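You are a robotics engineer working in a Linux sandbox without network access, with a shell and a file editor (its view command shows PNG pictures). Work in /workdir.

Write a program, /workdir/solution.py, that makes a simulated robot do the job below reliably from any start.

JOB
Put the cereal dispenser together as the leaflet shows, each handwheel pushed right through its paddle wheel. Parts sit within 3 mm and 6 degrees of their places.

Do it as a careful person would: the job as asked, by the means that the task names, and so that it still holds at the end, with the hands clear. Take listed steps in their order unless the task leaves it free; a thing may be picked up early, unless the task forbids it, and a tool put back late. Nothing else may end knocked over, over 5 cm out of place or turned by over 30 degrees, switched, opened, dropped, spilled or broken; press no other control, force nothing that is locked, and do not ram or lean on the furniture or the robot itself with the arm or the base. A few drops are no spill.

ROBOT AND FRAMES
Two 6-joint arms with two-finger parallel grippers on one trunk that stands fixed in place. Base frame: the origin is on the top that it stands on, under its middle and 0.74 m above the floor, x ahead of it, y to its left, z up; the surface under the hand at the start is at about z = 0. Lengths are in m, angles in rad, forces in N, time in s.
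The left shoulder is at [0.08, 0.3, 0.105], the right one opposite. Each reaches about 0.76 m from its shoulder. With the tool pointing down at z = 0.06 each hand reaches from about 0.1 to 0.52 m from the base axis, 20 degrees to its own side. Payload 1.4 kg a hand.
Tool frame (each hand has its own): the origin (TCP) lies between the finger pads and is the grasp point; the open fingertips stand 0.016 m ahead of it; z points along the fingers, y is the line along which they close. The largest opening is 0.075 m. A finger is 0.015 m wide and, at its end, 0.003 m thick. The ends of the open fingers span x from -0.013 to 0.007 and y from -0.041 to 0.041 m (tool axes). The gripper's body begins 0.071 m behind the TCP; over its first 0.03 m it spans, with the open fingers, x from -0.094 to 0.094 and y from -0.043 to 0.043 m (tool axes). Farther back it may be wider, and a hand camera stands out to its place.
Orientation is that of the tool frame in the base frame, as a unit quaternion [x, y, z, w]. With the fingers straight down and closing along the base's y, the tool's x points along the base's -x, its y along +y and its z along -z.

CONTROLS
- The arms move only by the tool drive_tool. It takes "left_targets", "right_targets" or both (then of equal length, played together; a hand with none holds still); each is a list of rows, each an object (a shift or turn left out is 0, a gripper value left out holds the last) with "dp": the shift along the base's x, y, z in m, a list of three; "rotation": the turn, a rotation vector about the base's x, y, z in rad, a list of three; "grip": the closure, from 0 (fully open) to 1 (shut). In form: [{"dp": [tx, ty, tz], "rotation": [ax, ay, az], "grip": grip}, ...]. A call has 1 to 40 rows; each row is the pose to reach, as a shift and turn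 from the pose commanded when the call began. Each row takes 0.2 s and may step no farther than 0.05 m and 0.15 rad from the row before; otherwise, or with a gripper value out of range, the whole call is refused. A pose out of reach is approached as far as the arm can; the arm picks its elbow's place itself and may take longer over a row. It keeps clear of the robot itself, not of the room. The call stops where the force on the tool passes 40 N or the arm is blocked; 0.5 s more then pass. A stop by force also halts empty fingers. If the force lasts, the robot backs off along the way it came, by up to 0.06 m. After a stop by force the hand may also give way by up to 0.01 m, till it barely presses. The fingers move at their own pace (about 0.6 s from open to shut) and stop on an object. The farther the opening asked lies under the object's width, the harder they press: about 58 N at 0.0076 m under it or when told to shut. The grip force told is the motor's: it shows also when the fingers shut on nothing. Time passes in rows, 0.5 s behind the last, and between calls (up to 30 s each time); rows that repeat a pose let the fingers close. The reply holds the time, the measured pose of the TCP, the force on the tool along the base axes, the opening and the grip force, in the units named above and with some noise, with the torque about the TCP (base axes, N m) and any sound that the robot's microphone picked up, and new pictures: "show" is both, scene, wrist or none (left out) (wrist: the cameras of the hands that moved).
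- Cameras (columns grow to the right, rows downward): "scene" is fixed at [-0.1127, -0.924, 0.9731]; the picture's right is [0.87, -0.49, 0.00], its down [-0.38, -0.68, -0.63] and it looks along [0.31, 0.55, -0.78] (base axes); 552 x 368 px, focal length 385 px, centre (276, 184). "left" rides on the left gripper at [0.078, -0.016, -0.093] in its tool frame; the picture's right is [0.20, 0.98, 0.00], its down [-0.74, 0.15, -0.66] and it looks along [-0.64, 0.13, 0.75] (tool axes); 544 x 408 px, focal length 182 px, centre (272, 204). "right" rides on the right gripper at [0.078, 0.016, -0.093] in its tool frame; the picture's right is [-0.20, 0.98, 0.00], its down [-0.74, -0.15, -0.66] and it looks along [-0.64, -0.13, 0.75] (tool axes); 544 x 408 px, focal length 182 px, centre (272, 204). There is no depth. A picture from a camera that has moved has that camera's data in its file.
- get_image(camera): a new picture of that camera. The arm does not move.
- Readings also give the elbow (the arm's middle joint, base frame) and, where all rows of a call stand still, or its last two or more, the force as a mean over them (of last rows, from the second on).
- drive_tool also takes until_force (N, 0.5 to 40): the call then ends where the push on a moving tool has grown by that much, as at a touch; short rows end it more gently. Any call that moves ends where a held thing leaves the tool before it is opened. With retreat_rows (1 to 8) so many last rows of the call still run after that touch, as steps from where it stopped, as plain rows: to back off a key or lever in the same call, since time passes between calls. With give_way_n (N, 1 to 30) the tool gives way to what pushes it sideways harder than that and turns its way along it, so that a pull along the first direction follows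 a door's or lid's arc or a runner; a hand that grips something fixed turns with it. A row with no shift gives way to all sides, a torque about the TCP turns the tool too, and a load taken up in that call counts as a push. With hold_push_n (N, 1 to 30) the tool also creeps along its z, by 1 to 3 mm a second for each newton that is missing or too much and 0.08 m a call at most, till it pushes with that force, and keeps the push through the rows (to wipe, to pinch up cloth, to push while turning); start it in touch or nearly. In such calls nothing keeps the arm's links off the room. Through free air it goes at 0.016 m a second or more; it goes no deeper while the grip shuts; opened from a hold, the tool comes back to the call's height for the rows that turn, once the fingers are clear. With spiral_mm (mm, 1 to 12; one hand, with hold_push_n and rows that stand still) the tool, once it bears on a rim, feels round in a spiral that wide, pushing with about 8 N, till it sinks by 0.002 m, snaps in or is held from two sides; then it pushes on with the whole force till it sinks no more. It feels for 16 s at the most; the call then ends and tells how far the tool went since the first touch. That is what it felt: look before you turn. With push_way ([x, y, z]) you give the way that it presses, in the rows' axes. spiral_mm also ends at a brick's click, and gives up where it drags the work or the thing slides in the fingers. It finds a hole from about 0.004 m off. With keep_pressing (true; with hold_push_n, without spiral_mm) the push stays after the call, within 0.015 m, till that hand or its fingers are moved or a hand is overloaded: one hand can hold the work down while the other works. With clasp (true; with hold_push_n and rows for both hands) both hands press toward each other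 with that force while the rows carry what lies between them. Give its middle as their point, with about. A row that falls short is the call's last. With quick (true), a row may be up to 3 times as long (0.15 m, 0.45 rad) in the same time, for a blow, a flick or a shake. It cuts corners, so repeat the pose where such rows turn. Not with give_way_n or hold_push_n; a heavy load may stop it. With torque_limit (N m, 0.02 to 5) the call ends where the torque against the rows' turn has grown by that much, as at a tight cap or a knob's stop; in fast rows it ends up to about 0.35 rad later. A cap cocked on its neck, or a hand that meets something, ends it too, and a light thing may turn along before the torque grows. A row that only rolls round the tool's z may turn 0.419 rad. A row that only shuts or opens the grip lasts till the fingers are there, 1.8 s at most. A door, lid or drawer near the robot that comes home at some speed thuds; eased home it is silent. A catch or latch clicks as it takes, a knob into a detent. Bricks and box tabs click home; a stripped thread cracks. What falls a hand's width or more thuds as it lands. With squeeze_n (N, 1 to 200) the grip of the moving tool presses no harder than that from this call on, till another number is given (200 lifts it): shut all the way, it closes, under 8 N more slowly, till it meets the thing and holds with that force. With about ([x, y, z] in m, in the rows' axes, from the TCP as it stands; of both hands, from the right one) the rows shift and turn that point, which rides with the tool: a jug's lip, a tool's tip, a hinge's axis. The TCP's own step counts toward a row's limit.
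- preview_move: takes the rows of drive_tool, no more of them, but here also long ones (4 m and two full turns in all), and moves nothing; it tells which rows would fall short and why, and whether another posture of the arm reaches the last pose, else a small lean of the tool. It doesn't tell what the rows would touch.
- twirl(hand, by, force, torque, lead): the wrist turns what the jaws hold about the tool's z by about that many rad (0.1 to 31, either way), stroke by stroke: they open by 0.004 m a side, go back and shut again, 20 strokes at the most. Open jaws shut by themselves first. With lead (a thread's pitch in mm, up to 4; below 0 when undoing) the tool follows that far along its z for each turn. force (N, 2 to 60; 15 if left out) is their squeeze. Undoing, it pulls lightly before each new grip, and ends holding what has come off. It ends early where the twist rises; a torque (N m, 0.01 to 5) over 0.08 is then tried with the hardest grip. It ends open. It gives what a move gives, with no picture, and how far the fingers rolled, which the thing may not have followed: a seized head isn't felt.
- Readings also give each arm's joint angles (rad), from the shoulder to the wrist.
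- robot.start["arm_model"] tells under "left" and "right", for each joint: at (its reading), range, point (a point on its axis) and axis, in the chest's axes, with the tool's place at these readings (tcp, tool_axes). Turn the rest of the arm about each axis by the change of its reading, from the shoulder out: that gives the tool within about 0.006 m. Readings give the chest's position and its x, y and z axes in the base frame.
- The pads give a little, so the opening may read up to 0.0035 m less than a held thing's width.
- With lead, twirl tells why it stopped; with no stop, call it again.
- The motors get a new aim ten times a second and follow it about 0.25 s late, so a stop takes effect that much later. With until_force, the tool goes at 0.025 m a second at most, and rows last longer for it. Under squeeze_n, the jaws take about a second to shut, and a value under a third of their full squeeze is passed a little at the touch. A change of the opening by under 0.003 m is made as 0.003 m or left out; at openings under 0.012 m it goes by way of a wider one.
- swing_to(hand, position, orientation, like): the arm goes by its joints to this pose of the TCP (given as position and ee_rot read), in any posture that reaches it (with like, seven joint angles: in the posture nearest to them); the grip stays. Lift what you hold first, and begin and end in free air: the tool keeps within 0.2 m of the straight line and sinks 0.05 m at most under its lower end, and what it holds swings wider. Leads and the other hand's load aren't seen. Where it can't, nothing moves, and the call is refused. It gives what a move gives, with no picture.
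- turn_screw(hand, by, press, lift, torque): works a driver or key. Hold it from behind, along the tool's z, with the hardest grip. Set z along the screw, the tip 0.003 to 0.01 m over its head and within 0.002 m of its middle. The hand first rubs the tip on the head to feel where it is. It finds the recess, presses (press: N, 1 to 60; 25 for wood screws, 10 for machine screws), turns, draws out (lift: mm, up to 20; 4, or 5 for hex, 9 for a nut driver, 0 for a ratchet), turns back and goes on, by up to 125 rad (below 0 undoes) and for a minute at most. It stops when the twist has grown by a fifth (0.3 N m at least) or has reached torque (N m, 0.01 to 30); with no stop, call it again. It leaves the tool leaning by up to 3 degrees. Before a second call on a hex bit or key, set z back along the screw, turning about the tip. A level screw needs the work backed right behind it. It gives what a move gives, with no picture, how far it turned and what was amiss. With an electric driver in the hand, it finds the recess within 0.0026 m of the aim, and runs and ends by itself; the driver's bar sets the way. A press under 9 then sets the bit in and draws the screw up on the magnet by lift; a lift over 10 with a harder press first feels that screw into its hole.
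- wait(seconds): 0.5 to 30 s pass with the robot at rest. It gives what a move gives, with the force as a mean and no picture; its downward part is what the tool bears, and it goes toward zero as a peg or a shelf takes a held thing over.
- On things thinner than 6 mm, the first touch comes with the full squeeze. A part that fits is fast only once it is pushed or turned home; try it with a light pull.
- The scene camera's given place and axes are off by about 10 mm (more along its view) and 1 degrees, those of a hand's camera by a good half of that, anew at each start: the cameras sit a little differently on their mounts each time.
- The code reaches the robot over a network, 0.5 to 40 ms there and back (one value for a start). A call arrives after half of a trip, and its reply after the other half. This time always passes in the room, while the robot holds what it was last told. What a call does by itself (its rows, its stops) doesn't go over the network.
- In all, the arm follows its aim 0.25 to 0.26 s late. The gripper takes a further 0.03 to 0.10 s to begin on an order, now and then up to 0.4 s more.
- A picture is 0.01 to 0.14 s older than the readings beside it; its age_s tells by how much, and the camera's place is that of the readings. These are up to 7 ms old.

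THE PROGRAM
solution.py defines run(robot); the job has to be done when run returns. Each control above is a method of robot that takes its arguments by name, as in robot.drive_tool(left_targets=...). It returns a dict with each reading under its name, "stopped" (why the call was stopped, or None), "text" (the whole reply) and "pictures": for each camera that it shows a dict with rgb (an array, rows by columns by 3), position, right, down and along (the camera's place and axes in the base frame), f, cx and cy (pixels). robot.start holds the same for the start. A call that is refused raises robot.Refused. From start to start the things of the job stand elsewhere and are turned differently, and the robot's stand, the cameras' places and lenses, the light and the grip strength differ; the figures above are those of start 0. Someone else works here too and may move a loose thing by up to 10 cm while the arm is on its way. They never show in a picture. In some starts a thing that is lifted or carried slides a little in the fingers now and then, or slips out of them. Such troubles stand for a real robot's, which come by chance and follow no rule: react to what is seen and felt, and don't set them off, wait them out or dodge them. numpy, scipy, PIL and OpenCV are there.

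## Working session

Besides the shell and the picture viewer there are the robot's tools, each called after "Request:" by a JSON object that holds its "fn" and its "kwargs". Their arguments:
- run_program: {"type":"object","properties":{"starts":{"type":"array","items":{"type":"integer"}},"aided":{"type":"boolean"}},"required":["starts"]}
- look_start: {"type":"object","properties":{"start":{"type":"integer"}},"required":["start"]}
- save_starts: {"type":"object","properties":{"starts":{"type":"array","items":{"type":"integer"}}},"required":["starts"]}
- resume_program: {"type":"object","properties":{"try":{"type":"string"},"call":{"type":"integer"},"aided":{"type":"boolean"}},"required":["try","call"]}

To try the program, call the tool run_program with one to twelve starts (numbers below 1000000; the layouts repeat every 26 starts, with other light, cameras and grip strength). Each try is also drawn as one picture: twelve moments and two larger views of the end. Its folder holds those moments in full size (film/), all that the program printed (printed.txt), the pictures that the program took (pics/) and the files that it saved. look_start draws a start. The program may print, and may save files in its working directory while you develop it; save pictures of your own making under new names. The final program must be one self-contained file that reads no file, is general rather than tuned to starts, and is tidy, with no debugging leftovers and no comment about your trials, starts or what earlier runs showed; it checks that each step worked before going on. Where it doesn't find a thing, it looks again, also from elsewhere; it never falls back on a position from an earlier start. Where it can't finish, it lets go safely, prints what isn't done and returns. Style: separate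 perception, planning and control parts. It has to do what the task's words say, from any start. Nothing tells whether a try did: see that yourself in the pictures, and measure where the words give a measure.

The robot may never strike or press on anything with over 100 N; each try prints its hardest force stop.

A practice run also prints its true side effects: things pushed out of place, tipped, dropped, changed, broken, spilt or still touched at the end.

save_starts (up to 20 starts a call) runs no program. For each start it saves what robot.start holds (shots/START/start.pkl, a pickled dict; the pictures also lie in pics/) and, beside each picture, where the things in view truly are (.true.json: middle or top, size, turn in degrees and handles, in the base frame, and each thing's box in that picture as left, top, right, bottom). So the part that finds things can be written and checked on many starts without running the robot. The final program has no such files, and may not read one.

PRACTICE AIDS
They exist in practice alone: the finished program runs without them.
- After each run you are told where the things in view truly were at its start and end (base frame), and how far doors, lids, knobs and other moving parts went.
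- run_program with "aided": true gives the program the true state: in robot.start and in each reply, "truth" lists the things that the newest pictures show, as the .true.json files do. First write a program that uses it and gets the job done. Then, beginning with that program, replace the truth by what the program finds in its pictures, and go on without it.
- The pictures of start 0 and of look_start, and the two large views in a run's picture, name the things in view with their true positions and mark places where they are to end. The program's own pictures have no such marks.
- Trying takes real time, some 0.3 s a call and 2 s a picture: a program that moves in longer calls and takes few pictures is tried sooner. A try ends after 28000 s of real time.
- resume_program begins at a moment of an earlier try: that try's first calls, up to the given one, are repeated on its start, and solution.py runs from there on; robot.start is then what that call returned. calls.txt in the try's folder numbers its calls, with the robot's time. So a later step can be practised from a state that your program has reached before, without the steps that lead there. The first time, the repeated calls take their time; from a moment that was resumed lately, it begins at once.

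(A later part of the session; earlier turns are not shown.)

```bash
cd /workdir && cat src/j_room.py src/m_control.py
```

```text
# ======================================================================================
# Planning: keeping clear of the room
# ======================================================================================

FIXTURES = [(at(0, 0, 55), (48, 48, 55)), (at(-45, 0, 250), (45, 30, 150)),
            (at(60, 300, 10), (36, 100, 10)), (at(60, -300, 10), (36, 100, 10)),
            (at(470, 100, 0, rot_y(25 * DEG)) @ at(50, 0, 150), (50, 350, 150))]
FAR_ENOUGH, FINGER_TRUST, OVERHEAD = 0.06, 6 * MM, 0.165
LEVERS = np.array([0.5, 0.5, 0.4, 0.3, 0.25, 0.15])


class Room:
    """Boxes around the fixtures, the parts of a layout and the arm that rests."""

    def __init__(self, layout, extras):
        boxes = [(pose, np.array(half) * MM, None) for pose, half in FIXTURES + extras]
        boxes += [(pose @ frame(centre), half, part) for part, pose in layout.items() for centre, half in part.kind.shape.boxes]
        poses, self.halves, self.owners = (np.array(column) for column in zip(*boxes))
        self.centres, self.axes = poses[:, :3, 3], poses[:, :3, :3]
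        self.reach = (np.abs(self.axes) @ self.halves[..., None])[..., 0] + FAR_ENOUGH

    def gaps(self, points, trusted=()):
        """Each point's distance from the nearest box; the trusted parts count as a little farther off."""
        flat = points.reshape(-1, 3)
        near = np.all((self.centres + self.reach > flat.min(0)) & (self.centres - self.reach < flat.max(0)), 1)
        axes = self.axes[near].transpose(2, 0, 1)
        local = axes.astype(np.float32) @ flat.T.astype(np.float32) - np.sum(axes * self.centres[near], 2, np.float32)[..., None]
        outside = np.maximum(np.abs(local) - self.halves[near].T[..., None].astype(np.float32), 0)
        distances = np.sqrt(np.sum(outside * outside, 0))
        distances[[owner in trusted for owner in self.owners[near]]] += FINGER_TRUST
        return distances.min(0, initial=1.0).reshape(points.shape[:-1])

    def floor_gaps(self, points, below=0.14, cell=4 * MM):
        """Each point's distance, as seen from above, from the boxes that begin below that height."""
        free = np.ones(np.ceil((TABLE_HIGH - TABLE_LOW) / cell).astype(int)[::-1], np.uint8)
        signs = np.stack(np.meshgrid(*3 * [(-1, 1)]), -1).reshape(-1, 3)
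        for centre, axes, half in zip(self.centres, self.axes, self.halves):
            corners = centre + signs * half @ axes.T
            if corners[:, 2].min() < below:
                cv2.fillConvexPoly(free, cv2.convexHull(np.round((corners[:, :2] - TABLE_LOW) / cell).astype(np.int32)), 0)
        gaps = cv2.distanceTransform(np.pad(free[1:-1, 1:-1], 1), cv2.DIST_L2, 5) * cell
        cells = np.clip(np.round((points[..., :2] - TABLE_LOW) / cell).astype(int), 0, np.array(free.shape[::-1]) - 1)
        return gaps[cells[..., 1], cells[..., 0]]


class Body:
    """An arm in a room, with its opening and the points of what it carries, in the tool's axes."""

    def __init__(self, tool, room, opening, load=np.zeros((0, 3))):
        self.hand, self.spare, self.room, self.laden = tool.hand, tool.spare, room, len(load) > 0
        self.balls = np.concatenate([gripper_balls(tool.hand, opening), np.c_[load, np.full(len(load), 2 * MM)]])

    def clearance(self, q, trusted=None):
        """The least gap to the room and to the arm itself. Fingers may come near the trusted parts and the table."""
        points, axes, tool = arm_chain(self.hand, q)
        hand, radii, links = carry(tool, self.balls[:, :3]), self.balls[:, 3], link_centres(points, axes)
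        fingers, rest = hand[:, :FINGER_COUNT], hand[:, FINGER_COUNT:]
        credit = 0.0 if trusted is None else FINGER_TRUST
        own = np.concatenate([points[:, :1], points[:, :1] - 0.055 * UP, links[:, :5]], 1)
        gaps = [np.minimum(self.room.gaps(fingers, trusted or ()), fingers[..., 2] + credit) - radii[:FINGER_COUNT],
                np.minimum(self.room.gaps(rest), rest[..., 2]) - radii[FINGER_COUNT:],
                self.room.gaps(links) - LINK_RADII,
                (norm(hand[:, :, None] - own[:, None]) - np.r_[0.048, 0.045, LINK_RADII[:5]]).min(2) - radii]
        return np.minimum(np.concatenate(gaps, 1).min(1), FAR_ENOUGH)


def posture(hand, azimuth, radius, height, pitch):
    """Joint angles that put the tool that far from the shoulder's axis and over the table, leaning outward."""
    pose = frame(arm_root(hand) * [1, 1, 0], rot_z(azimuth)) @ frame(np.stack([radius, 0 * radius, height], -1), rot_y(-pitch) @ FINGERS_DOWN)
    return joints_for(hand, pose)


def arm_boxes(hand, q):
    """Boxes, as (pose, half sizes in millimetres), around an arm; the robot wants much room at its elbow and forearm."""
    points, axes, tool = arm_chain(hand, q)
    boxes = [(frame(centre), 3 * [radius / MM + 45 * (k > 2)]) for k, (centre, radius) in enumerate(zip(link_centres(points, axes), LINK_RADII))]
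    return boxes + [(frame(arm_root(hand) - 0.03 * UP), (48, 48, 78)), (tool @ at(6, 0, -115), (103, 50, 50)),
                    (tool @ at(-30, 0, -26), (45, 50, 42))]


def between(start, end, spacing):
    shares = np.linspace(0, 1, int(np.abs(end - start) @ LEVERS / spacing) + 2)
    return start + shares[:, None] * (end - start)


def dense(path, spacing):
    return np.concatenate([between(a, b, spacing)[:-1] for a, b in zip(path, path[1:])] + [path[-1:]])


class Route:
    """Finds a way between two postures. An empty hand keeps over the height of all loose things where it can."""

    def __init__(self, body, start, goal):
        self.body, self.ends, self.climb = body, np.array([start, goal]), 0.0
        self.end_gaps, self.end_tools = body.clearance(self.ends), tool_pose(body.hand, self.ends)

    def lay_nodes(self):
        """Postures near each end, and travelling postures in between."""
        body, tools = self.body, self.end_tools
        nearby = [shifted(tool, height * way) for tool in tools for way in (UP, -tool[:3, 2])
                  for height in (0.015, 0.03, 0.05, 0.08, 0.11)]
        random = np.random.default_rng(0)
        for tool in tools:
            sizes = random.uniform(0.1, 1, (130, 1))
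            shifts = sizes * (0.13 * UP + 0.05 * random.normal(size=(130, 3)))
            twists = Rotation.from_rotvec(sizes * 0.25 * random.normal(size=(130, 3))).as_matrix()
            nearby += list(frame(tool[:3, 3] + shifts, twists @ tool[:3, :3]))
        radius, height, pitch = np.meshgrid(np.arange(0.13, 0.42, 0.07), np.arange(0.07, 0.45, 0.06), np.arange(0, 61, 20) * DEG)
        levels = posture(body.hand, 0.0, radius.ravel(), height.ravel(), pitch.ravel())
        nodes, groups = [joints_for(body.hand, np.array(nearby))], [-1 - np.arange(len(nearby))]
        for heading in self.ends[:, 0]:
            for roll in self.ends[:, 5]:
                nodes.append(np.c_[np.full(len(levels), heading), levels[:, 1:5], np.full(len(levels), roll)])
                groups.append(np.arange(len(levels)))
        usable = body.spare(np.concatenate(nodes)) > 0.07
        self.nodes, self.groups = np.concatenate(nodes)[usable], np.concatenate(groups)[usable]

    def slack(self, q, margin):
        """The clearance beyond the margin, which shrinks toward the two ends."""
        travel = np.abs(q[:, None] - self.ends) @ LEVERS
        gaps = self.body.clearance(q) - np.minimum((self.end_gaps - 3 * MM + 0.06 * travel).min(1), margin)
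        places, ends = tool_pose(self.body.hand, q)[:, :3, 3], self.end_tools[:, :3, 3]
        lowest = (ends[:, 2] - 0.05 + self.climb * norm(places[:, None, :2] - ends[:, :2])).min(1)
        return np.minimum(gaps, places[:, 2] - np.minimum(lowest, OVERHEAD))

    def is_straight(self, margin):
        return self.passable(*self.ends, margin)

    def passable(self, a, b, margin):
        q = between(a, b, 0.015)
        return all(len(part) == 0 or self.slack(part, margin).min() >= 0 for part in (q[2::4], q))

    def search(self, margin, patience=120):
        clear = self.slack(self.nodes, margin) >= 0
        nodes, groups = np.concatenate([self.ends, self.nodes[clear]]), np.r_[-1000, -1001, self.groups[clear]]
        places = tool_pose(self.body.hand, nodes)[:, :3, 3]
        lengths = norm((nodes[:, None] - nodes) * LEVERS) + norm(places[:, None] - places)
        linked = (np.argsort(np.argsort(lengths, 1), 1) < 12) | (groups[:, None] == groups)
        lengths, checked = (lengths + 0.01) * (linked | linked.T), set()
        for _ in range(patience):
            before = dijkstra(csr_matrix(lengths), indices=1, return_predecessors=True)[1]
            if before[0] < 0:
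                break
            path = [0]
            while path[-1] != 1:
                path.append(before[path[-1]])
            failed = [(a, b) for a, b in zip(path, path[1:])
                      if (a, b) not in checked and not self.passable(nodes[a], nodes[b], margin)]
            if not failed:
                return self.shortened(list(nodes[path]), margin)
            checked.update(zip(path, path[1:]))
            for a, b in failed:
                lengths[a, b] = lengths[b, a] = 0
        return None

    def shortened(self, path, margin):
        for k in range(len(path) - 2):
            for skip in range(len(path) - 1, k + 1, -1):
                if self.passable(path[k], path[skip], margin):
                    del path[k + 1:skip]
                    break

    def find(self):
        self.lay_nodes()
        for self.climb, margin in ((1.4, 0.028), (0.0, 0.028), (0.0, 0.018), (0.0, 0.01), (0.0, 0.006))[self.body.laden:]:
            path = self.ends if self.is_straight(margin) else self.search(margin)
            if path is not None:
                return path
        return None


# ======================================================================================
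# Control: moving an arm and its fingers
# ======================================================================================

TREMOR = np.array([1.3, 1.0, -1.0, 1.0, 1.0, 1.0])
ROW_SHIFT, ROW_TURN, MOST_ROWS, STOP_GAP = 0.048, 0.145, 40, 1.2 * DEG


class Trouble(Exception):
    """Something did not work as planned."""


class Change(Trouble):
    """A thing has moved or slipped, so the plan no longer holds."""


class DeadEnd(Exception):
    """The job cannot be finished."""


def dead_bands(q):
    """How far each joint's aim has to lead before it moves; shoulder and elbow stick more as they bear more."""
    upper = UPPER_ARM * np.sin(q[..., 1])
    fore = (rot_y(q[..., 1] + q[..., 2] - np.pi / 2) @ FOREARM)[..., 0]
    bands = np.zeros(q.shape) + [0.4, 0.4, 0.7, 1.3, 1.0, 0.82]
    bands[..., 1] += np.abs(4.5 * upper + 3.0 * fore + 0.1)
    bands[..., 2] += np.abs(2.1 * fore)
    return bands * DEG


def paced(q, durations):
    """Resamples postures so that each step lasts one row; the durations of the given steps are in rows."""
    clock = np.r_[0, np.cumsum(durations + 1e-9)]
    ticks = np.linspace(0, clock[-1], int(np.ceil(clock[-1])) + 1)[1:]
    return np.stack([np.interp(ticks, clock, joint) for joint in q.T], 1)


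class Arm:
    """Drives one arm to true poses. Its aim is the posture last commanded, as the motors read it."""

    def __init__(self, robot, world, hand):
        self.robot, self.world, self.hand, self.tool = robot, world, hand, world.tools[hand]
        self.aim, self.reply, self.vigour = self.tool.q.copy(), robot.start, np.ones(6)

    def send(self, rows, grip=None):
        base, poses = tool_pose(self.hand, self.aim), tool_pose(self.hand, rows)
        targets = [{"dp": (pose[:3, 3] - base[:3, 3]).tolist(), "rotation": rot_log(pose[:3, :3] @ base[:3, :3].T).tolist()}
                   for pose in poses]
        if grip is not None:
            targets[0]["grip"] = float(np.clip(1 - grip / WIDEST, 0, 1))
        try:
            self.reply = self.robot.drive_tool(**{self.hand + "_targets": targets})
        except self.robot.Refused as refusal:
            raise Trouble(f"a move was refused: {refusal}") from refusal
        self.world.note(self.reply)
        hitch = self.reply["stopped"] or ("short by" in self.reply["text"] and "out of reach")
        self.aim = self.tool.q.copy() if hitch else rows[-1].copy()
        if hitch:
            raise Trouble(f"the {self.hand} arm stopped: {hitch}")

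    def readings_for(self, pose):
        """The joints' readings for a true pose. Where a joint is at its stop, the tool leans rather than leave its place."""
        q, error = joints_for(self.hand, pose) - self.tool.misreading(), self.tool.misreading()
        free = (q > LOWER + STOP_GAP) & (q < UPPER - STOP_GAP)
        q = np.clip(q, LOWER + STOP_GAP, UPPER - STOP_GAP)
        for _ in range(0 if free.all() else 4):
            reached, weights = tool_pose(self.hand, q + error), 1 / spread(1, 3)
            slopes = jacobian(self.hand, q + error, reached)[:, free] * weights[:, None]
            q[free] += np.linalg.lstsq(slopes, offset(reached, pose) * weights, rcond=1e-3)[0]
        return q

    def drive(self, rows, grip=None):
        """Runs through postures, as the motors read them, with more rows where a step is too long."""
        steps, rows = [], np.clip(rows, LOWER + STOP_GAP, UPPER - STOP_GAP)
        for a, b in zip([self.aim, *rows], rows):
            poses = tool_pose(self.hand, np.array([a, b]))
            count = int(max(apart(*poses) / ROW_SHIFT, angle_between(*poses) / ROW_TURN)) + 1
            steps += list(np.linspace(a, b, count + 1)[1:])
        for chunk in np.array_split(np.array(steps), (len(steps) - 1) // MOST_ROWS + 1):
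            self.send(chunk, grip)

    def trembling(self, rows, tail):
        """Adds the small to and fro that frees the joints from their friction, dying away over the tail."""
        sizes = np.r_[np.full(len(rows), 1.65), np.linspace(1.95, 1.05, tail), 0]
        rows = np.concatenate([rows, np.repeat(rows[-1:], tail + 1, 0)])
        return rows + (sizes * (-1) ** np.arange(len(rows)))[:, None] * TREMOR * self.vigour * dead_bands(rows)

    def learn_from_rest(self):
        """In free air and after a tremor the arm should rest where it is aimed; a joint that stuck needs more vigour."""
        errors = self.tool.q - self.aim
        self.vigour = np.clip(self.vigour + 0.15 * ramp(np.abs(errors), 0.25 * DEG, 0.5 * DEG) - 0.03, 0.95, 1.35)
        self.aim += 0.6 * errors

    def travel(self, path, body, grip=None, settle=False):
        """Follows true postures, slower where little room is left and toward the ends."""
        q = dense(path, 0.006)
        poses = tool_pose(self.hand, q)
        turns_by = angle_between(poses[1:], poses[:-1])
        strides = np.maximum(apart(poses[1:], poses[:-1]), 0.2 * turns_by)
        gone = np.cumsum(strides)
        speeds = np.minimum(np.clip(0.8 * body.clearance(q[1:]), 0.011, 0.04), 0.01 + 0.6 * np.minimum(gone, gone[-1] - gone))
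        rows = paced(q, np.maximum(strides / speeds, np.maximum(turns_by, np.abs(np.diff(q, axis=0)).max(1)) / 0.125))
        lead = 0.8 * dead_bands(rows) * np.tanh(np.diff(rows, axis=0, prepend=q[:1]) / 0.006)
        rows = rows - self.tool.misreading()
        self.drive(np.concatenate([rows + lead, self.trembling(rows[-1:], 7) if settle else rows[-1:] + lead[-1:]]), grip)
        self.aim = np.clip(self.aim, self.tool.q - 3 * DEG, self.tool.q + 3 * DEG)
        if settle:
            self.learn_from_rest()

    def glide(self, targets, step=4 * MM, tail=8, free=True):
        """Moves the tool straight through true poses, freed from friction."""
        poses = [self.tool.pose()]
        for target in targets:
            start = poses[-1]
            count = int(max(apart(start, target), 0.12 * angle_between(start, target)) / step) + 1
            poses += [blend(start, target, share) for share in np.linspace(0, 1, count + 1)[1:]]
        rows = np.array([self.readings_for(pose) for pose in poses[1:]])
        lead = 0.2 * dead_bands(rows) * np.tanh(np.diff(rows, axis=0, prepend=self.tool.q[None]) / 0.006)
        lead[-1] = 0
        self.drive(self.trembling(rows + lead, tail))
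        if free:
            self.learn_from_rest()

    def circle(self, target, along, radius):
        """Leads the tool once round a true pose, across the way along which it presses."""
        across = np.linalg.svd(along[None])[2][1:]
        angles = np.linspace(0, 2.5 * np.pi, 11)
        radii = radius * np.r_[0.6, np.ones(9), 0.5]
        shifts = radii[:, None] * np.c_[np.cos(angles), np.sin(angles)] @ across
        rows = joints_for(self.hand, shifted(target, np.r_[shifts, [0 * along]])) - self.tool.misreading()
        self.drive(self.trembling(rows, 2))

    def haul(self, path):
        """Moves the tool along true poses against a drag, aiming ahead by as much as the soft joints give."""
        lead, k = np.zeros(6), 0
        for _ in range(len(path) + 8):
            wanted = self.readings_for(path[k])
            self.drive(np.linspace(self.aim, wanted + lead, 4)[1:])
            lead = np.clip(lead + 0.7 * (wanted - self.tool.q), -22 * DEG, 22 * DEG)
            behind = apart(self.tool.pose(), path[k])
            if k == len(path) - 1 and behind < 4 * MM:
                break
            k = min(k + (behind < 0.012), len(path) - 1)

    def relax(self):
        count = int(np.abs(self.aim - self.tool.q).max() / (3 * DEG)) + 1
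        self.drive(np.linspace(self.aim, self.tool.q, count + 1)[1:])

    def grip(self, opening):
        self.send(self.aim[None], opening)
```

```bash
cd /workdir && cat src/k_plan.py
```

```text
# ======================================================================================
# Planning: how to hold a part
# ======================================================================================

LEAST_GAP, LEAST_ROOM, LIFT = 5 * MM, 0.06, 0.025 * UP


class Place:
    """A pose for a part, with the way along which it comes out and the parts that it sits on or in."""

    def __init__(self, pose, way=LIFT, supports=()):
        self.pose, self.way, self.supports = pose, way, tuple(supports)


class Hold:
    """A way for a hand to hold a part at a place. The empty hand comes and goes by the shift back."""

    def __init__(self, hand, grasp, place, tool, back, cost):
        self.hand, self.grasp, self.place, self.tool, self.back, self.cost = hand, grasp, place, tool, back, cost


def reaches(world, hand, kind, place, grasps, taking):
    """The tool poses of each grasp's variants at a place (or a stack of them), and how awkward each is."""
    slants = kind.slants if taking and not place.supports else np.zeros(1)
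    tips = at(z=14) @ turned(rot_x(slants)) @ at(z=-14)
    variants = kind.symmetries[:, None] @ np.array([g.pose for g in grasps])[:, None, None] @ tips
    tools = place.pose[..., None, None, None, :, :] @ variants
    q, lifted = (joints_for(hand, pose) for pose in (tools, shifted(tools, place.way)))
    spare = np.minimum(world.tools[hand].spare(q), world.tools[hand].spare(lifted))
    costs = (np.array([g.cost for g in grasps])[:, None, None] + np.abs(slants) / (8 * DEG)
             + 2 * ramp(spare, 0.25, LEAST_ROOM) ** 2 + 0.6 * (q[..., 4] - np.pi / 2) ** 2 + 0.05 * q[..., 5] ** 2)
    for failed in world.setbacks:
        costs += (failed.hand == hand) * 1.5 * ((apart(tools, failed.tool) < 0.02) & (angle_between(tools, failed.tool) < 8 * DEG))
    costs[(spare < LEAST_ROOM * grasps[0].margins) | (tools[..., 2, 2] > -0.2)] = np.inf
    return tools.reshape(tools.shape[:-4] + (-1, 4, 4)), costs.reshape(costs.shape[:-2] + (-1,))


def holds(world, hand, part, place, room, grasps, taking):
    """The best hold for each of the grasps that the hand can use at a place. The room has the part there."""
    found = {}
    if not grasps:
        return found
    tools, costs = reaches(world, hand, part.kind, place, grasps, taking)
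    openings = np.array([g.opening if taking else g.release() for g in grasps])
    top = carry(place.pose, part.kind.skin)[:, 2].max()
    for opening in set(openings):
        which, variant = np.nonzero(np.isfinite(costs) & (openings == opening)[:, None])
        if not len(which):
            continue
        tool, body = tools[which, variant], Body(world.tools[hand], room, opening)
        rise = np.maximum(top - carry(tool, [[0, 0, 0.016]])[:, :, 2], 0) + 0.012
        for back in (rise * UP, rise * tool[:, :3, 2] / np.minimum(tool[:, 2:3, 2], -0.5)):
            q = joints_for(hand, np.stack([shifted(tool, shift) for shift in (0, back / 2, back, place.way / 2, place.way)]))
            gap = body.clearance(q.reshape(-1, 6), (part,) + place.supports).reshape(5, -1).min(0)
            spare = body.spare(q[2])
            total = costs[which, variant] + 3 * ramp(gap, 0.012, LEAST_GAP) ** 2 + ramp(spare, 0.15, 0.03)
            for k in np.flatnonzero((gap > LEAST_GAP * grasps[0].margins) & (spare > 0.03)):
                grasp = grasps[which[k]]
                if grasp not in found or total[k] < found[grasp].cost:
                    found[grasp] = Hold(hand, grasp, place, tool[k], back[k], total[k])
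    return found


# ======================================================================================
# Planning: the leaflet's steps, and what to move next
# ======================================================================================

class Seat:
    """Where a part belongs on its support. It comes in against the way, engaging over the last depth of it."""

    def __init__(self, part, support, local, way, depth, firm=True):
        self.part, self.support, self.local, self.way, self.depth = part, support, local, np.array(way) * MM, depth * MM
        self.firm = firm
        self.play = spread((1, 1, 0.4), (0.4, 0.4, 0.07 / part.kind.radius))

    def taken(self):
        return self.support is None or self.part.parent is self.support.part

    def pose(self, site=None):
        """The pose as the parts under it stand now, or with the stand at another site."""
        if self.support is None:
            return self.part.pose() if site is None else site
        real = site is None and self.support.taken()
        return (self.support.part.pose() if real else self.support.pose(site)) @ self.local

    def direction(self):
        return self.pose()[:3, :3] @ unit(self.way)

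    def pose_at(self, gap):
        return shifted(self.pose(), gap * self.direction())

    def stages(self):
        """Gaps to reach one after the other, past the rim and home, each with how far short the part may stay."""
        home = (0.0, np.clip(0.35 * self.depth, 1.6 * MM, 4 * MM))
        return [(self.depth - 7 * MM, 3.5 * MM), home] if self.depth > 12 * MM else [home]

    def misfit(self, gap):
        """How far the part's leading end is off its pose at that gap: across the way at most, and along it."""
        skin, along = self.part.kind.skin, self.direction()
        heights = skin @ unit(self.way)
        leading = skin[heights < heights.min() + 8 * MM]
        errors = carry(self.part.pose(), leading) - carry(self.pose_at(gap), leading)
        return norm(errors - np.outer(errors @ along, along)).max(), (np.mean(errors @ along) + np.max(errors @ along)) / 2

    def fault(self):
        """How far the part sits off its seat, as a share of what the job allows; a wheel may have any spin."""
        error = offset(self.local, self.part.local)
        error[4] *= "wheel" not in self.part.name
        return max(norm(error[:3]) / (3 * MM), norm(error[3:]) / (6 * DEG))

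    def place(self, site=None):
        pose, supports, seat = self.pose(site), [], self.support
        while seat:
            supports, seat = supports + [seat.part], seat.support
        return Place(pose, pose[:3, :3] @ self.way, supports)


def leaflet_seats(world):
    """The seats in the leaflet's order; the stand's x runs from its orange label to its green one."""
    def twins(name):
        return sorted(world.named(name), key=lambda part: carry(inverse(stand.part.pose()), part.middle())[0])

    def coloured(name):
        return world.named("orange " + name) + world.named("green " + name)

    stand = Seat(world.named("stand")[0], None, at(), (0, 0, 0), 0)
    tray = Seat(world.named("tray")[0], stand, at(z=16), (0, 0, 20), 4)
    bridge = Seat(world.named("bridge")[0], stand, at(z=116), (0, 0, 29), 20)
    chutes = [Seat(part, bridge, at(x, 0, -10), (0, 0, 25), 16) for part, x in zip(twins("chute"), (-WINDOW_X, WINDOW_X))]
    paddles = [Seat(part, chute, at(z=51), (0, 0, 42), 22) for part, chute in zip(twins("paddle wheel"), chutes)]
    wheels = [Seat(part, chute, at(0, -10.3, HOLE_Z), (0, -70, 0), 61) for part, chute in zip(coloured("handwheel"), chutes)]
    hoppers = [Seat(part, chute, at(z=60), (0, 0, 17), 6) for part, chute in zip(twins("hopper"), chutes)]
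    lids = [Seat(part, hopper, at(z=123), (0, 0, 16), 7, False) for part, hopper in zip(coloured("lid"), hoppers)]
    return [tray, bridge] + chutes + paddles + wheels + hoppers + lids


class Move:
    """Taking a part and putting it on its seat or, with none, on the table, where the onward hold takes it again."""

    def __init__(self, part, take, put, seat=None, onward=None):
        self.part, self.take, self.put, self.seat, self.onward = part, take, put, seat, onward
        self.cost = take.cost + put.cost


PARKED = {"left": posture("left", 65 * DEG, np.array(0.25), np.array(0.23), 25 * DEG),
          "right": posture("right", -95 * DEG, np.array(0.26), np.array(0.23), 25 * DEG)}
SITES = frame(np.mgrid[0.26:0.34:0.015, -0.34:-0.12:0.02, 0:1].reshape(3, -1, 1).transpose(1, 2, 0),
              rot_z(np.array([-98, -90, -82]) * DEG)).reshape(-1, 4, 4)
LOOKOUTS = np.array([  # distance from the shoulder's axis, height, pitch
    (140, 180, 15), (200, 200, 20), (280, 190, 10), (360, 190, 10), (250, 300, 40), (350, 300, 35), (280, 380, 60)]) * [MM, MM, DEG]
TABLE_SPOTS = np.mgrid[0.1:0.45:0.02, -0.8:0.38:0.02, 0:1].reshape(3, -1, 1).transpose(1, 2, 0)
UNREACHABLE, MOST_MOVES, SPACING = 12.0, 4, 0.016


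def other(hand):
    return "left" if hand == "right" else "right"


class Planner:
    def __init__(self, world):
        self.world, self.seats = world, leaflet_seats(world)
        self.stand = self.seats[0].support.part
        self.site = self.reviewed = None

    def open_seats(self):
        return [seat for seat in self.seats if not seat.taken()]

    def room(self, layout, hand, idle=None):
        idle = PARKED[other(hand)] if idle is None else idle
        return Room(layout, self.world.rests + arm_boxes(other(hand), idle))

    def holds(self, part, place, layout, taking, grasps=None):
        """For each hand, the best hold for each grasp."""
        return {hand: holds(self.world, hand, part, place, self.room({**layout, part: place.pose}, hand),
                            list(part.kind.grasps if grasps is None else grasps[hand]), taking) for hand in SIDES}

    def source(self, part, layout):
        """Where a part is. One that hangs in its seat has to come out by the seat's way, and the stand is not lifted."""
        if part is self.stand:
            return Place(layout[part], 0 * UP)
        for seat in self.seats:
            place = seat.place()
            if seat.part.kind is part.kind and seat.support.taken() and apart(place.pose, layout[part]) < seat.depth + 0.02:
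                return Place(layout[part], place.way, place.supports)
        return Place(layout[part])

    def present_hold(self, part):
        """How a part is held now, in the form in which holds are planned."""
        grasp = Grasp(inverse(part.local), part.grasp.width, part.grasp.opening, margins=0.4)
        hold = Hold(part.parent.hand, grasp, Place(part.pose()), part.parent.pose(), 0 * UP, 0.0)
        return {hold.hand: {grasp: hold}, other(hold.hand): {}}

    def as_held(self, move):
        """The hold at the end of a move, now that the part is in the fingers, or None if it is not possible."""
        place = move.seat.place() if move.seat else move.put.place
        puts = self.holds(move.part, place, self.world.layout(), False, self.present_hold(move.part))
        return next(iter(puts[move.put.hand].values()), None)

    def direct(self, part, goal, layout, seat=None):
        if part.held():
            takes = self.present_hold(part)
            puts = self.holds(part, goal, layout, False, takes)
            return [Move(part, takes[hand][grasp], put, seat) for hand in SIDES for grasp, put in puts[hand].items()]
        puts = self.holds(part, goal, layout, False)
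        takes = self.holds(part, self.source(part, layout), layout, True, puts)
        moves = [Move(part, take, puts[hand][grasp], seat) for hand in SIDES for grasp, take in takes[hand].items()]
        return sorted(moves, key=lambda move: move.cost)

    def layout_before(self, seat, layout, site=None):
        """How things will stand when it is this seat's turn."""
        earlier = self.seats[:self.seats.index(seat)]
        moved = {} if site is None else {self.stand: site}
        return {**layout, **moved, **{s.part: s.pose(site) for s in earlier if site is not None or not s.taken()}}

    def spots(self, part, layout, keep_free):
        """Poses in which the part can lie on the table, and a cost for how near they are to other things.

        Parts that are left out of the layout could be cleared away, at a cost.
        """
        kind = part.kind
        spun = kind.lies[0] @ kind.symmetries @ inverse(kind.lies[0])
        yaws = np.arange(0, 2 * np.pi / np.sum(spun[:, 2, 2] > 0.999) - 1e-6, (10 if kind.radius > 0.1 else 22.5) * DEG)
        poses = frame(TABLE_SPOTS, rot_z(yaws)).reshape(-1, 4, 4) @ kind.lies[0]
        fixed = [box for hand in SIDES for box in arm_boxes(hand, PARKED[hand])]
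        room = Room({p: pose for p, pose in layout.items() if p is not part}, self.world.rests + fixed + keep_free)
        gaps = room.floor_gaps(carry(poses, kind.skin)).min(1)
        poses, costs = poses[gaps > SPACING], 2.5 * ramp(gaps[gaps > SPACING], 0.06, SPACING) ** 2
        for p, pose in self.world.layout().items():
            if p not in layout and p is not part:
                costs += 2 * (Room({p: pose}, []).floor_gaps(carry(poses, kind.skin)).min(1) < SPACING + 0.01)
        return poses, costs

    def keep_free(self, part):
        """The table around the stand, where no part is to be set down; tall ones keep farther off."""
        margin = 45 if part.kind.middle[2] > 0.05 else 5
        here, site = self.stand.pose(), self.seats[0].support.pose(self.site)
        return [(here @ at(z=10), (145, 67, 10)), (site @ at(0, -margin, 10), (140 + margin, 62 + 2 * margin, 10))]

    def rough_costs(self, part, poses, partners, taking):
        """The least cost at each pose, by reach alone, of a hold together with its partner at the other end."""
        best = np.full(len(poses), np.inf)
        for hand, paired in partners.items():
            grasps = sorted(paired, key=lambda grasp: paired[grasp].cost)[:10]
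            near = np.flatnonzero(norm((poses[:, :3, 3] - arm_root(hand))[:, :2]) < 0.62)
            for rows in np.array_split(near, len(near) // 200 + 1) if grasps and len(near) else []:
                costs = reaches(self.world, hand, part.kind, Place(poses[rows]), grasps, taking)[1].min(-1)
                best[rows] = np.minimum(best[rows], (costs + [paired[g].cost for g in grasps]).min(-1))
        return best

    def set_aside(self, seat, layout, keep_free=()):
        """Moves that lay a part on the table where it can be taken to its seat from, the best first."""
        part = seat.part
        if part.times_moved >= MOST_MOVES and not part.held():
            return []
        source = Place(part.pose()) if part.held() else self.source(part, layout)
        takes = self.present_hold(part) if part.held() else self.holds(part, source, layout, True)
        later = self.layout_before(seat, layout, self.site)
        finals = self.holds(part, seat.place(self.site), later, False)
        poses, costs = self.spots(part, layout, self.keep_free(part) + list(keep_free))
        costs += 2 * apart(poses, source.pose) + 2 * apart(poses, seat.pose(self.site))
        costs[(apart(poses, source.pose) < 0.03) & (angle_between(poses, source.pose) < 15 * DEG) & (not part.held())] = np.inf
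        totals = costs + self.rough_costs(part, poses, takes, False)
        totals[np.isfinite(totals)] += self.rough_costs(part, poses[np.isfinite(totals)], finals, True)
        moves = []
        for _ in range(120):
            k = np.argmin(totals) if len(totals) else None
            if k is None or totals[k] > min([move.cost + 0.3 for move in moves], default=1e9):
                break
            totals[(apart(poses, poses[k]) < 0.03) & (angle_between(poses, poses[k]) < 12 * DEG)] += 0.5
            totals[k], spot = np.inf, Place(poses[k])
            again = self.holds(part, spot, later, True, finals)
            onward = min((Move(part, hold, finals[hand][grasp]) for hand in SIDES for grasp, hold in again[hand].items()),
                         key=lambda move: move.cost, default=None)
            for hand, puts in self.holds(part, spot, layout, False, takes).items() if onward else []:
                for grasp, put in puts.items():
                    moves.append(Move(part, takes[hand][grasp], put, onward=onward.take))
                    moves[-1].cost += onward.cost + costs[k]
        return sorted(moves, key=lambda move: move.cost)

    def lay_down(self, part):
        """Moves that only get a held part safely onto the table."""
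        layout, takes = self.world.layout(), self.present_hold(part)
        poses, costs = self.spots(part, layout, [])
        costs += 3 * apart(poses, part.pose()) + self.rough_costs(part, poses, takes, False)
        for pose in poses[np.argsort(costs)[:40]]:
            for hand, puts in self.holds(part, Place(pose), layout, False, takes).items():
                yield from (Move(part, takes[hand][grasp], put) for grasp, put in puts.items())

    def site_cost(self, site, takers, bound=np.inf):
        """How awkward the rest of the job is with the stand at this site; a part may have to change hands first."""
        total = 0.0
        for seat in self.open_seats()[::-1]:
            if total < bound:
                found = self.holds(seat.part, seat.place(site), self.layout_before(seat, {}, site), False)
                total += min([hold.cost + 2 * max(hold.cost - 1.3, 0) + 2.5 * (hand not in takers[seat])
                              for hand in SIDES for hold in found[hand].values()] + [UNREACHABLE])
        return total

    def in_the_way(self, site, layout):
        """The seats whose parts lie where the stand would pass on its way to the site."""
        sweep = Room({}, [(blend(self.stand.pose(), site, share) @ at(z=10), (140, 62, 10)) for share in (0.3, 0.65, 1.0)])
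        return [seat for seat in self.open_seats() if seat.part in layout
                and sweep.gaps(carry(layout[seat.part], seat.part.kind.skin) * [1, 1, 0]).min() < 0.012]

    def choose_site(self, layout):
        """Where the stand should be for the hands to work on it with ease, or None if it may as well stay."""
        here = self.stand.pose()
        takers = {seat: [hand for hand, found in self.holds(seat.part, Place(seat.part.pose()), {}, True).items() if found]
                  for seat in self.open_seats()}
        least, best = self.site_cost(here, takers) - 2.5, None
        sites = SITES[Room({}, self.world.rests).floor_gaps(carry(SITES, self.stand.kind.skin)).min(1) > 0.012]
        efforts = [20 * apart(site, here) + 6 * angle_between(site, here) + 2 * len(self.in_the_way(site, layout)) for site in sites]
        for k in np.argsort(efforts)[:60]:
            cost = efforts[k] + self.site_cost(sites[k], takers, least - efforts[k] - 1)
            if cost < least - 1:
                least, best = cost + 0.7, sites[k]
        return best

    def shift_stand(self, layout):
        """Moves that bring the stand to a handy site, or clear its way there."""
        here = self.stand.pose()
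        if self.reviewed is None or apart(here, self.reviewed) > 0.015 or angle_between(here, self.reviewed) > 5 * DEG:
            self.reviewed, self.site = here, self.choose_site(layout) if self.stand.times_moved < MOST_MOVES else None
        if self.site is not None:
            blockers, slide = self.in_the_way(self.site, layout), Place(self.site, 0 * UP)
            for seat in blockers:
                yield from self.set_aside(seat, layout)[:3]
            if blockers:
                yield from self.make_way(self.set_aside(blockers[0], self.bare(blockers[0].part)))
            else:
                yield from self.direct(self.stand, slide, layout)[:4]
                yield from self.make_way(self.direct(self.stand, slide, self.bare(self.stand)))
        self.site = None

    def bare(self, part):
        """The layout without the loose parts but this one."""
        loose = [seat.part for seat in self.open_seats() if seat.part is not part]
        return {p: pose for p, pose in self.world.layout().items() if p not in loose}

    def hinders(self, other, move):
        """Whether a loose part keeps a move from being made."""
        layout = {**self.bare(move.part), other: other.pose()}
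        gap = Room({other: other.pose()}, []).floor_gaps(carry(move.put.place.pose, move.part.kind.skin)).min()
        return (move.onward and gap < SPACING + 0.002) or not all(
            holds(self.world, hold.hand, move.part, hold.place, self.room({**layout, move.part: hold.place.pose}, hold.hand),
                  [hold.grasp], hold is not move.put) for hold in (move.take, move.put, move.onward) if hold)

    def make_way(self, wanted):
        """Moves that clear away what hinders one of the wanted moves, the one that is least hindered first."""
        layout = self.world.layout()
        hindered = [([seat for seat in self.open_seats() if seat.part in layout and seat.part is not move.part
                      and self.hinders(seat.part, move)], move) for move in wanted[:10]]
        for seats, move in sorted(hindered, key=lambda entry: len(entry[0]) + 9 * (not entry[0]))[:3]:
            half = np.abs(move.part.kind.skin).max(0) / MM + 60
            for seat in seats:
                yield from self.set_aside(seat, layout, [(hold.place.pose, half) for hold in (move.take, move.put)])[:2]

    def will_be_blocked(self, seat, layout):
        """Whether the growing dispenser would keep the hands from a part that is needed later."""
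        later = self.layout_before(seat, layout)
        if self.direct(seat.part, seat.place(), later):
            return False
        takes = self.holds(seat.part, self.source(seat.part, layout), later, True)
        return min([hold.cost for hand in SIDES for hold in takes[hand].values()], default=UNREACHABLE) > 3.5

    def moves(self):
        """What could be moved next, the best first."""
        layout, seats = self.world.layout(), self.open_seats()
        first = seats[0]
        for seat in seats:
            if seat.part.held():
                if seat is first and self.stand.known:
                    yield from (move for move in self.direct(seat.part, seat.place(), layout, seat) if move.put.cost < 5)
                yield from self.set_aside(seat, layout)[:8]
                yield from self.lay_down(seat.part)
                return
        if not (first.part.known and self.stand.known):
            return
        yield from self.shift_stand(layout)
        for seat in seats[1:]:
            if seat.part.known and self.will_be_blocked(seat, layout):
                yield from self.set_aside(seat, layout)[:3]
        direct = self.direct(first.part, first.place(), layout, first)
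        yield from (move for move in direct if move.cost < 6)
        yield from sorted(self.set_aside(first, layout) + direct, key=lambda move: move.cost + 2 * (move.seat is None))[:8]
        bare = self.bare(first.part)
        yield from self.make_way(self.direct(first.part, first.place(), bare, first))
        yield from self.make_way(self.set_aside(first, bare))

    def has_routes(self, move):
        part, tool, layout = move.part, self.world.tools[move.put.hand], self.world.layout()
        joints = lambda hold, shift: joints_for(tool.hand, shifted(hold.tool, shift))
        empty = Body(tool, self.room(layout, tool.hand), move.take.grasp.opening)
        laden = Body(tool, self.room({p: pose for p, pose in layout.items() if p is not part}, tool.hand), move.take.grasp.width,
                     carry(inverse(move.take.tool) @ move.take.place.pose, part.kind.skin))
        lifted = tool.joints() if part.held() else joints(move.take, move.take.place.way)
        return ((part is self.stand or Route(laden, lifted, joints(move.put, move.put.place.way)).find() is not None)
                and (part.held() or Route(empty, PARKED[tool.hand], joints(move.take, move.take.back)).find() is not None))

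    def next_move(self):
        return next(filter(self.has_routes, islice(self.moves(), 40)), None)


def lookouts(world, wanted, visited):
    """Hands and tool poses from which to look at some points, away from where has been looked from, the best first."""
    ranked = []
    for hand, tool in world.tools.items():
        body = Body(tool, Room(world.layout(), arm_boxes(other(hand), PARKED[other(hand)])), WIDEST)
        q = np.concatenate([posture(hand, azimuth * DEG, *LOOKOUTS.T) for azimuth in range(-110, 111, 15)])
        q = np.concatenate([q + [0, 0, 0, 0, lean, roll] for lean, roll in ((0, 0), (0, -1.2), (0, 1.2), (-0.5, 0), (0.5, 0))])
        poses = tool_pose(hand, q[(tool.spare(q) > 0.1) & (body.clearance(q) > 0.03)])
        cameras = poses @ world.cameras[hand].local
        seen = carry(inverse(cameras), wanted)
        merits = np.mean(ramp(unit(seen)[..., 2], 0.6, 0.85) / np.maximum(norm(seen), 0.2), 1)
        for earlier_hand, earlier in visited:
            merits *= ramp(apart(cameras, earlier @ world.cameras[earlier_hand].local), -0.02, 0.2)
        ranked += [(merit, hand, pose) for merit, pose in zip(merits, poses)]
    return sorted(ranked, key=lambda entry: -entry[0])
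```

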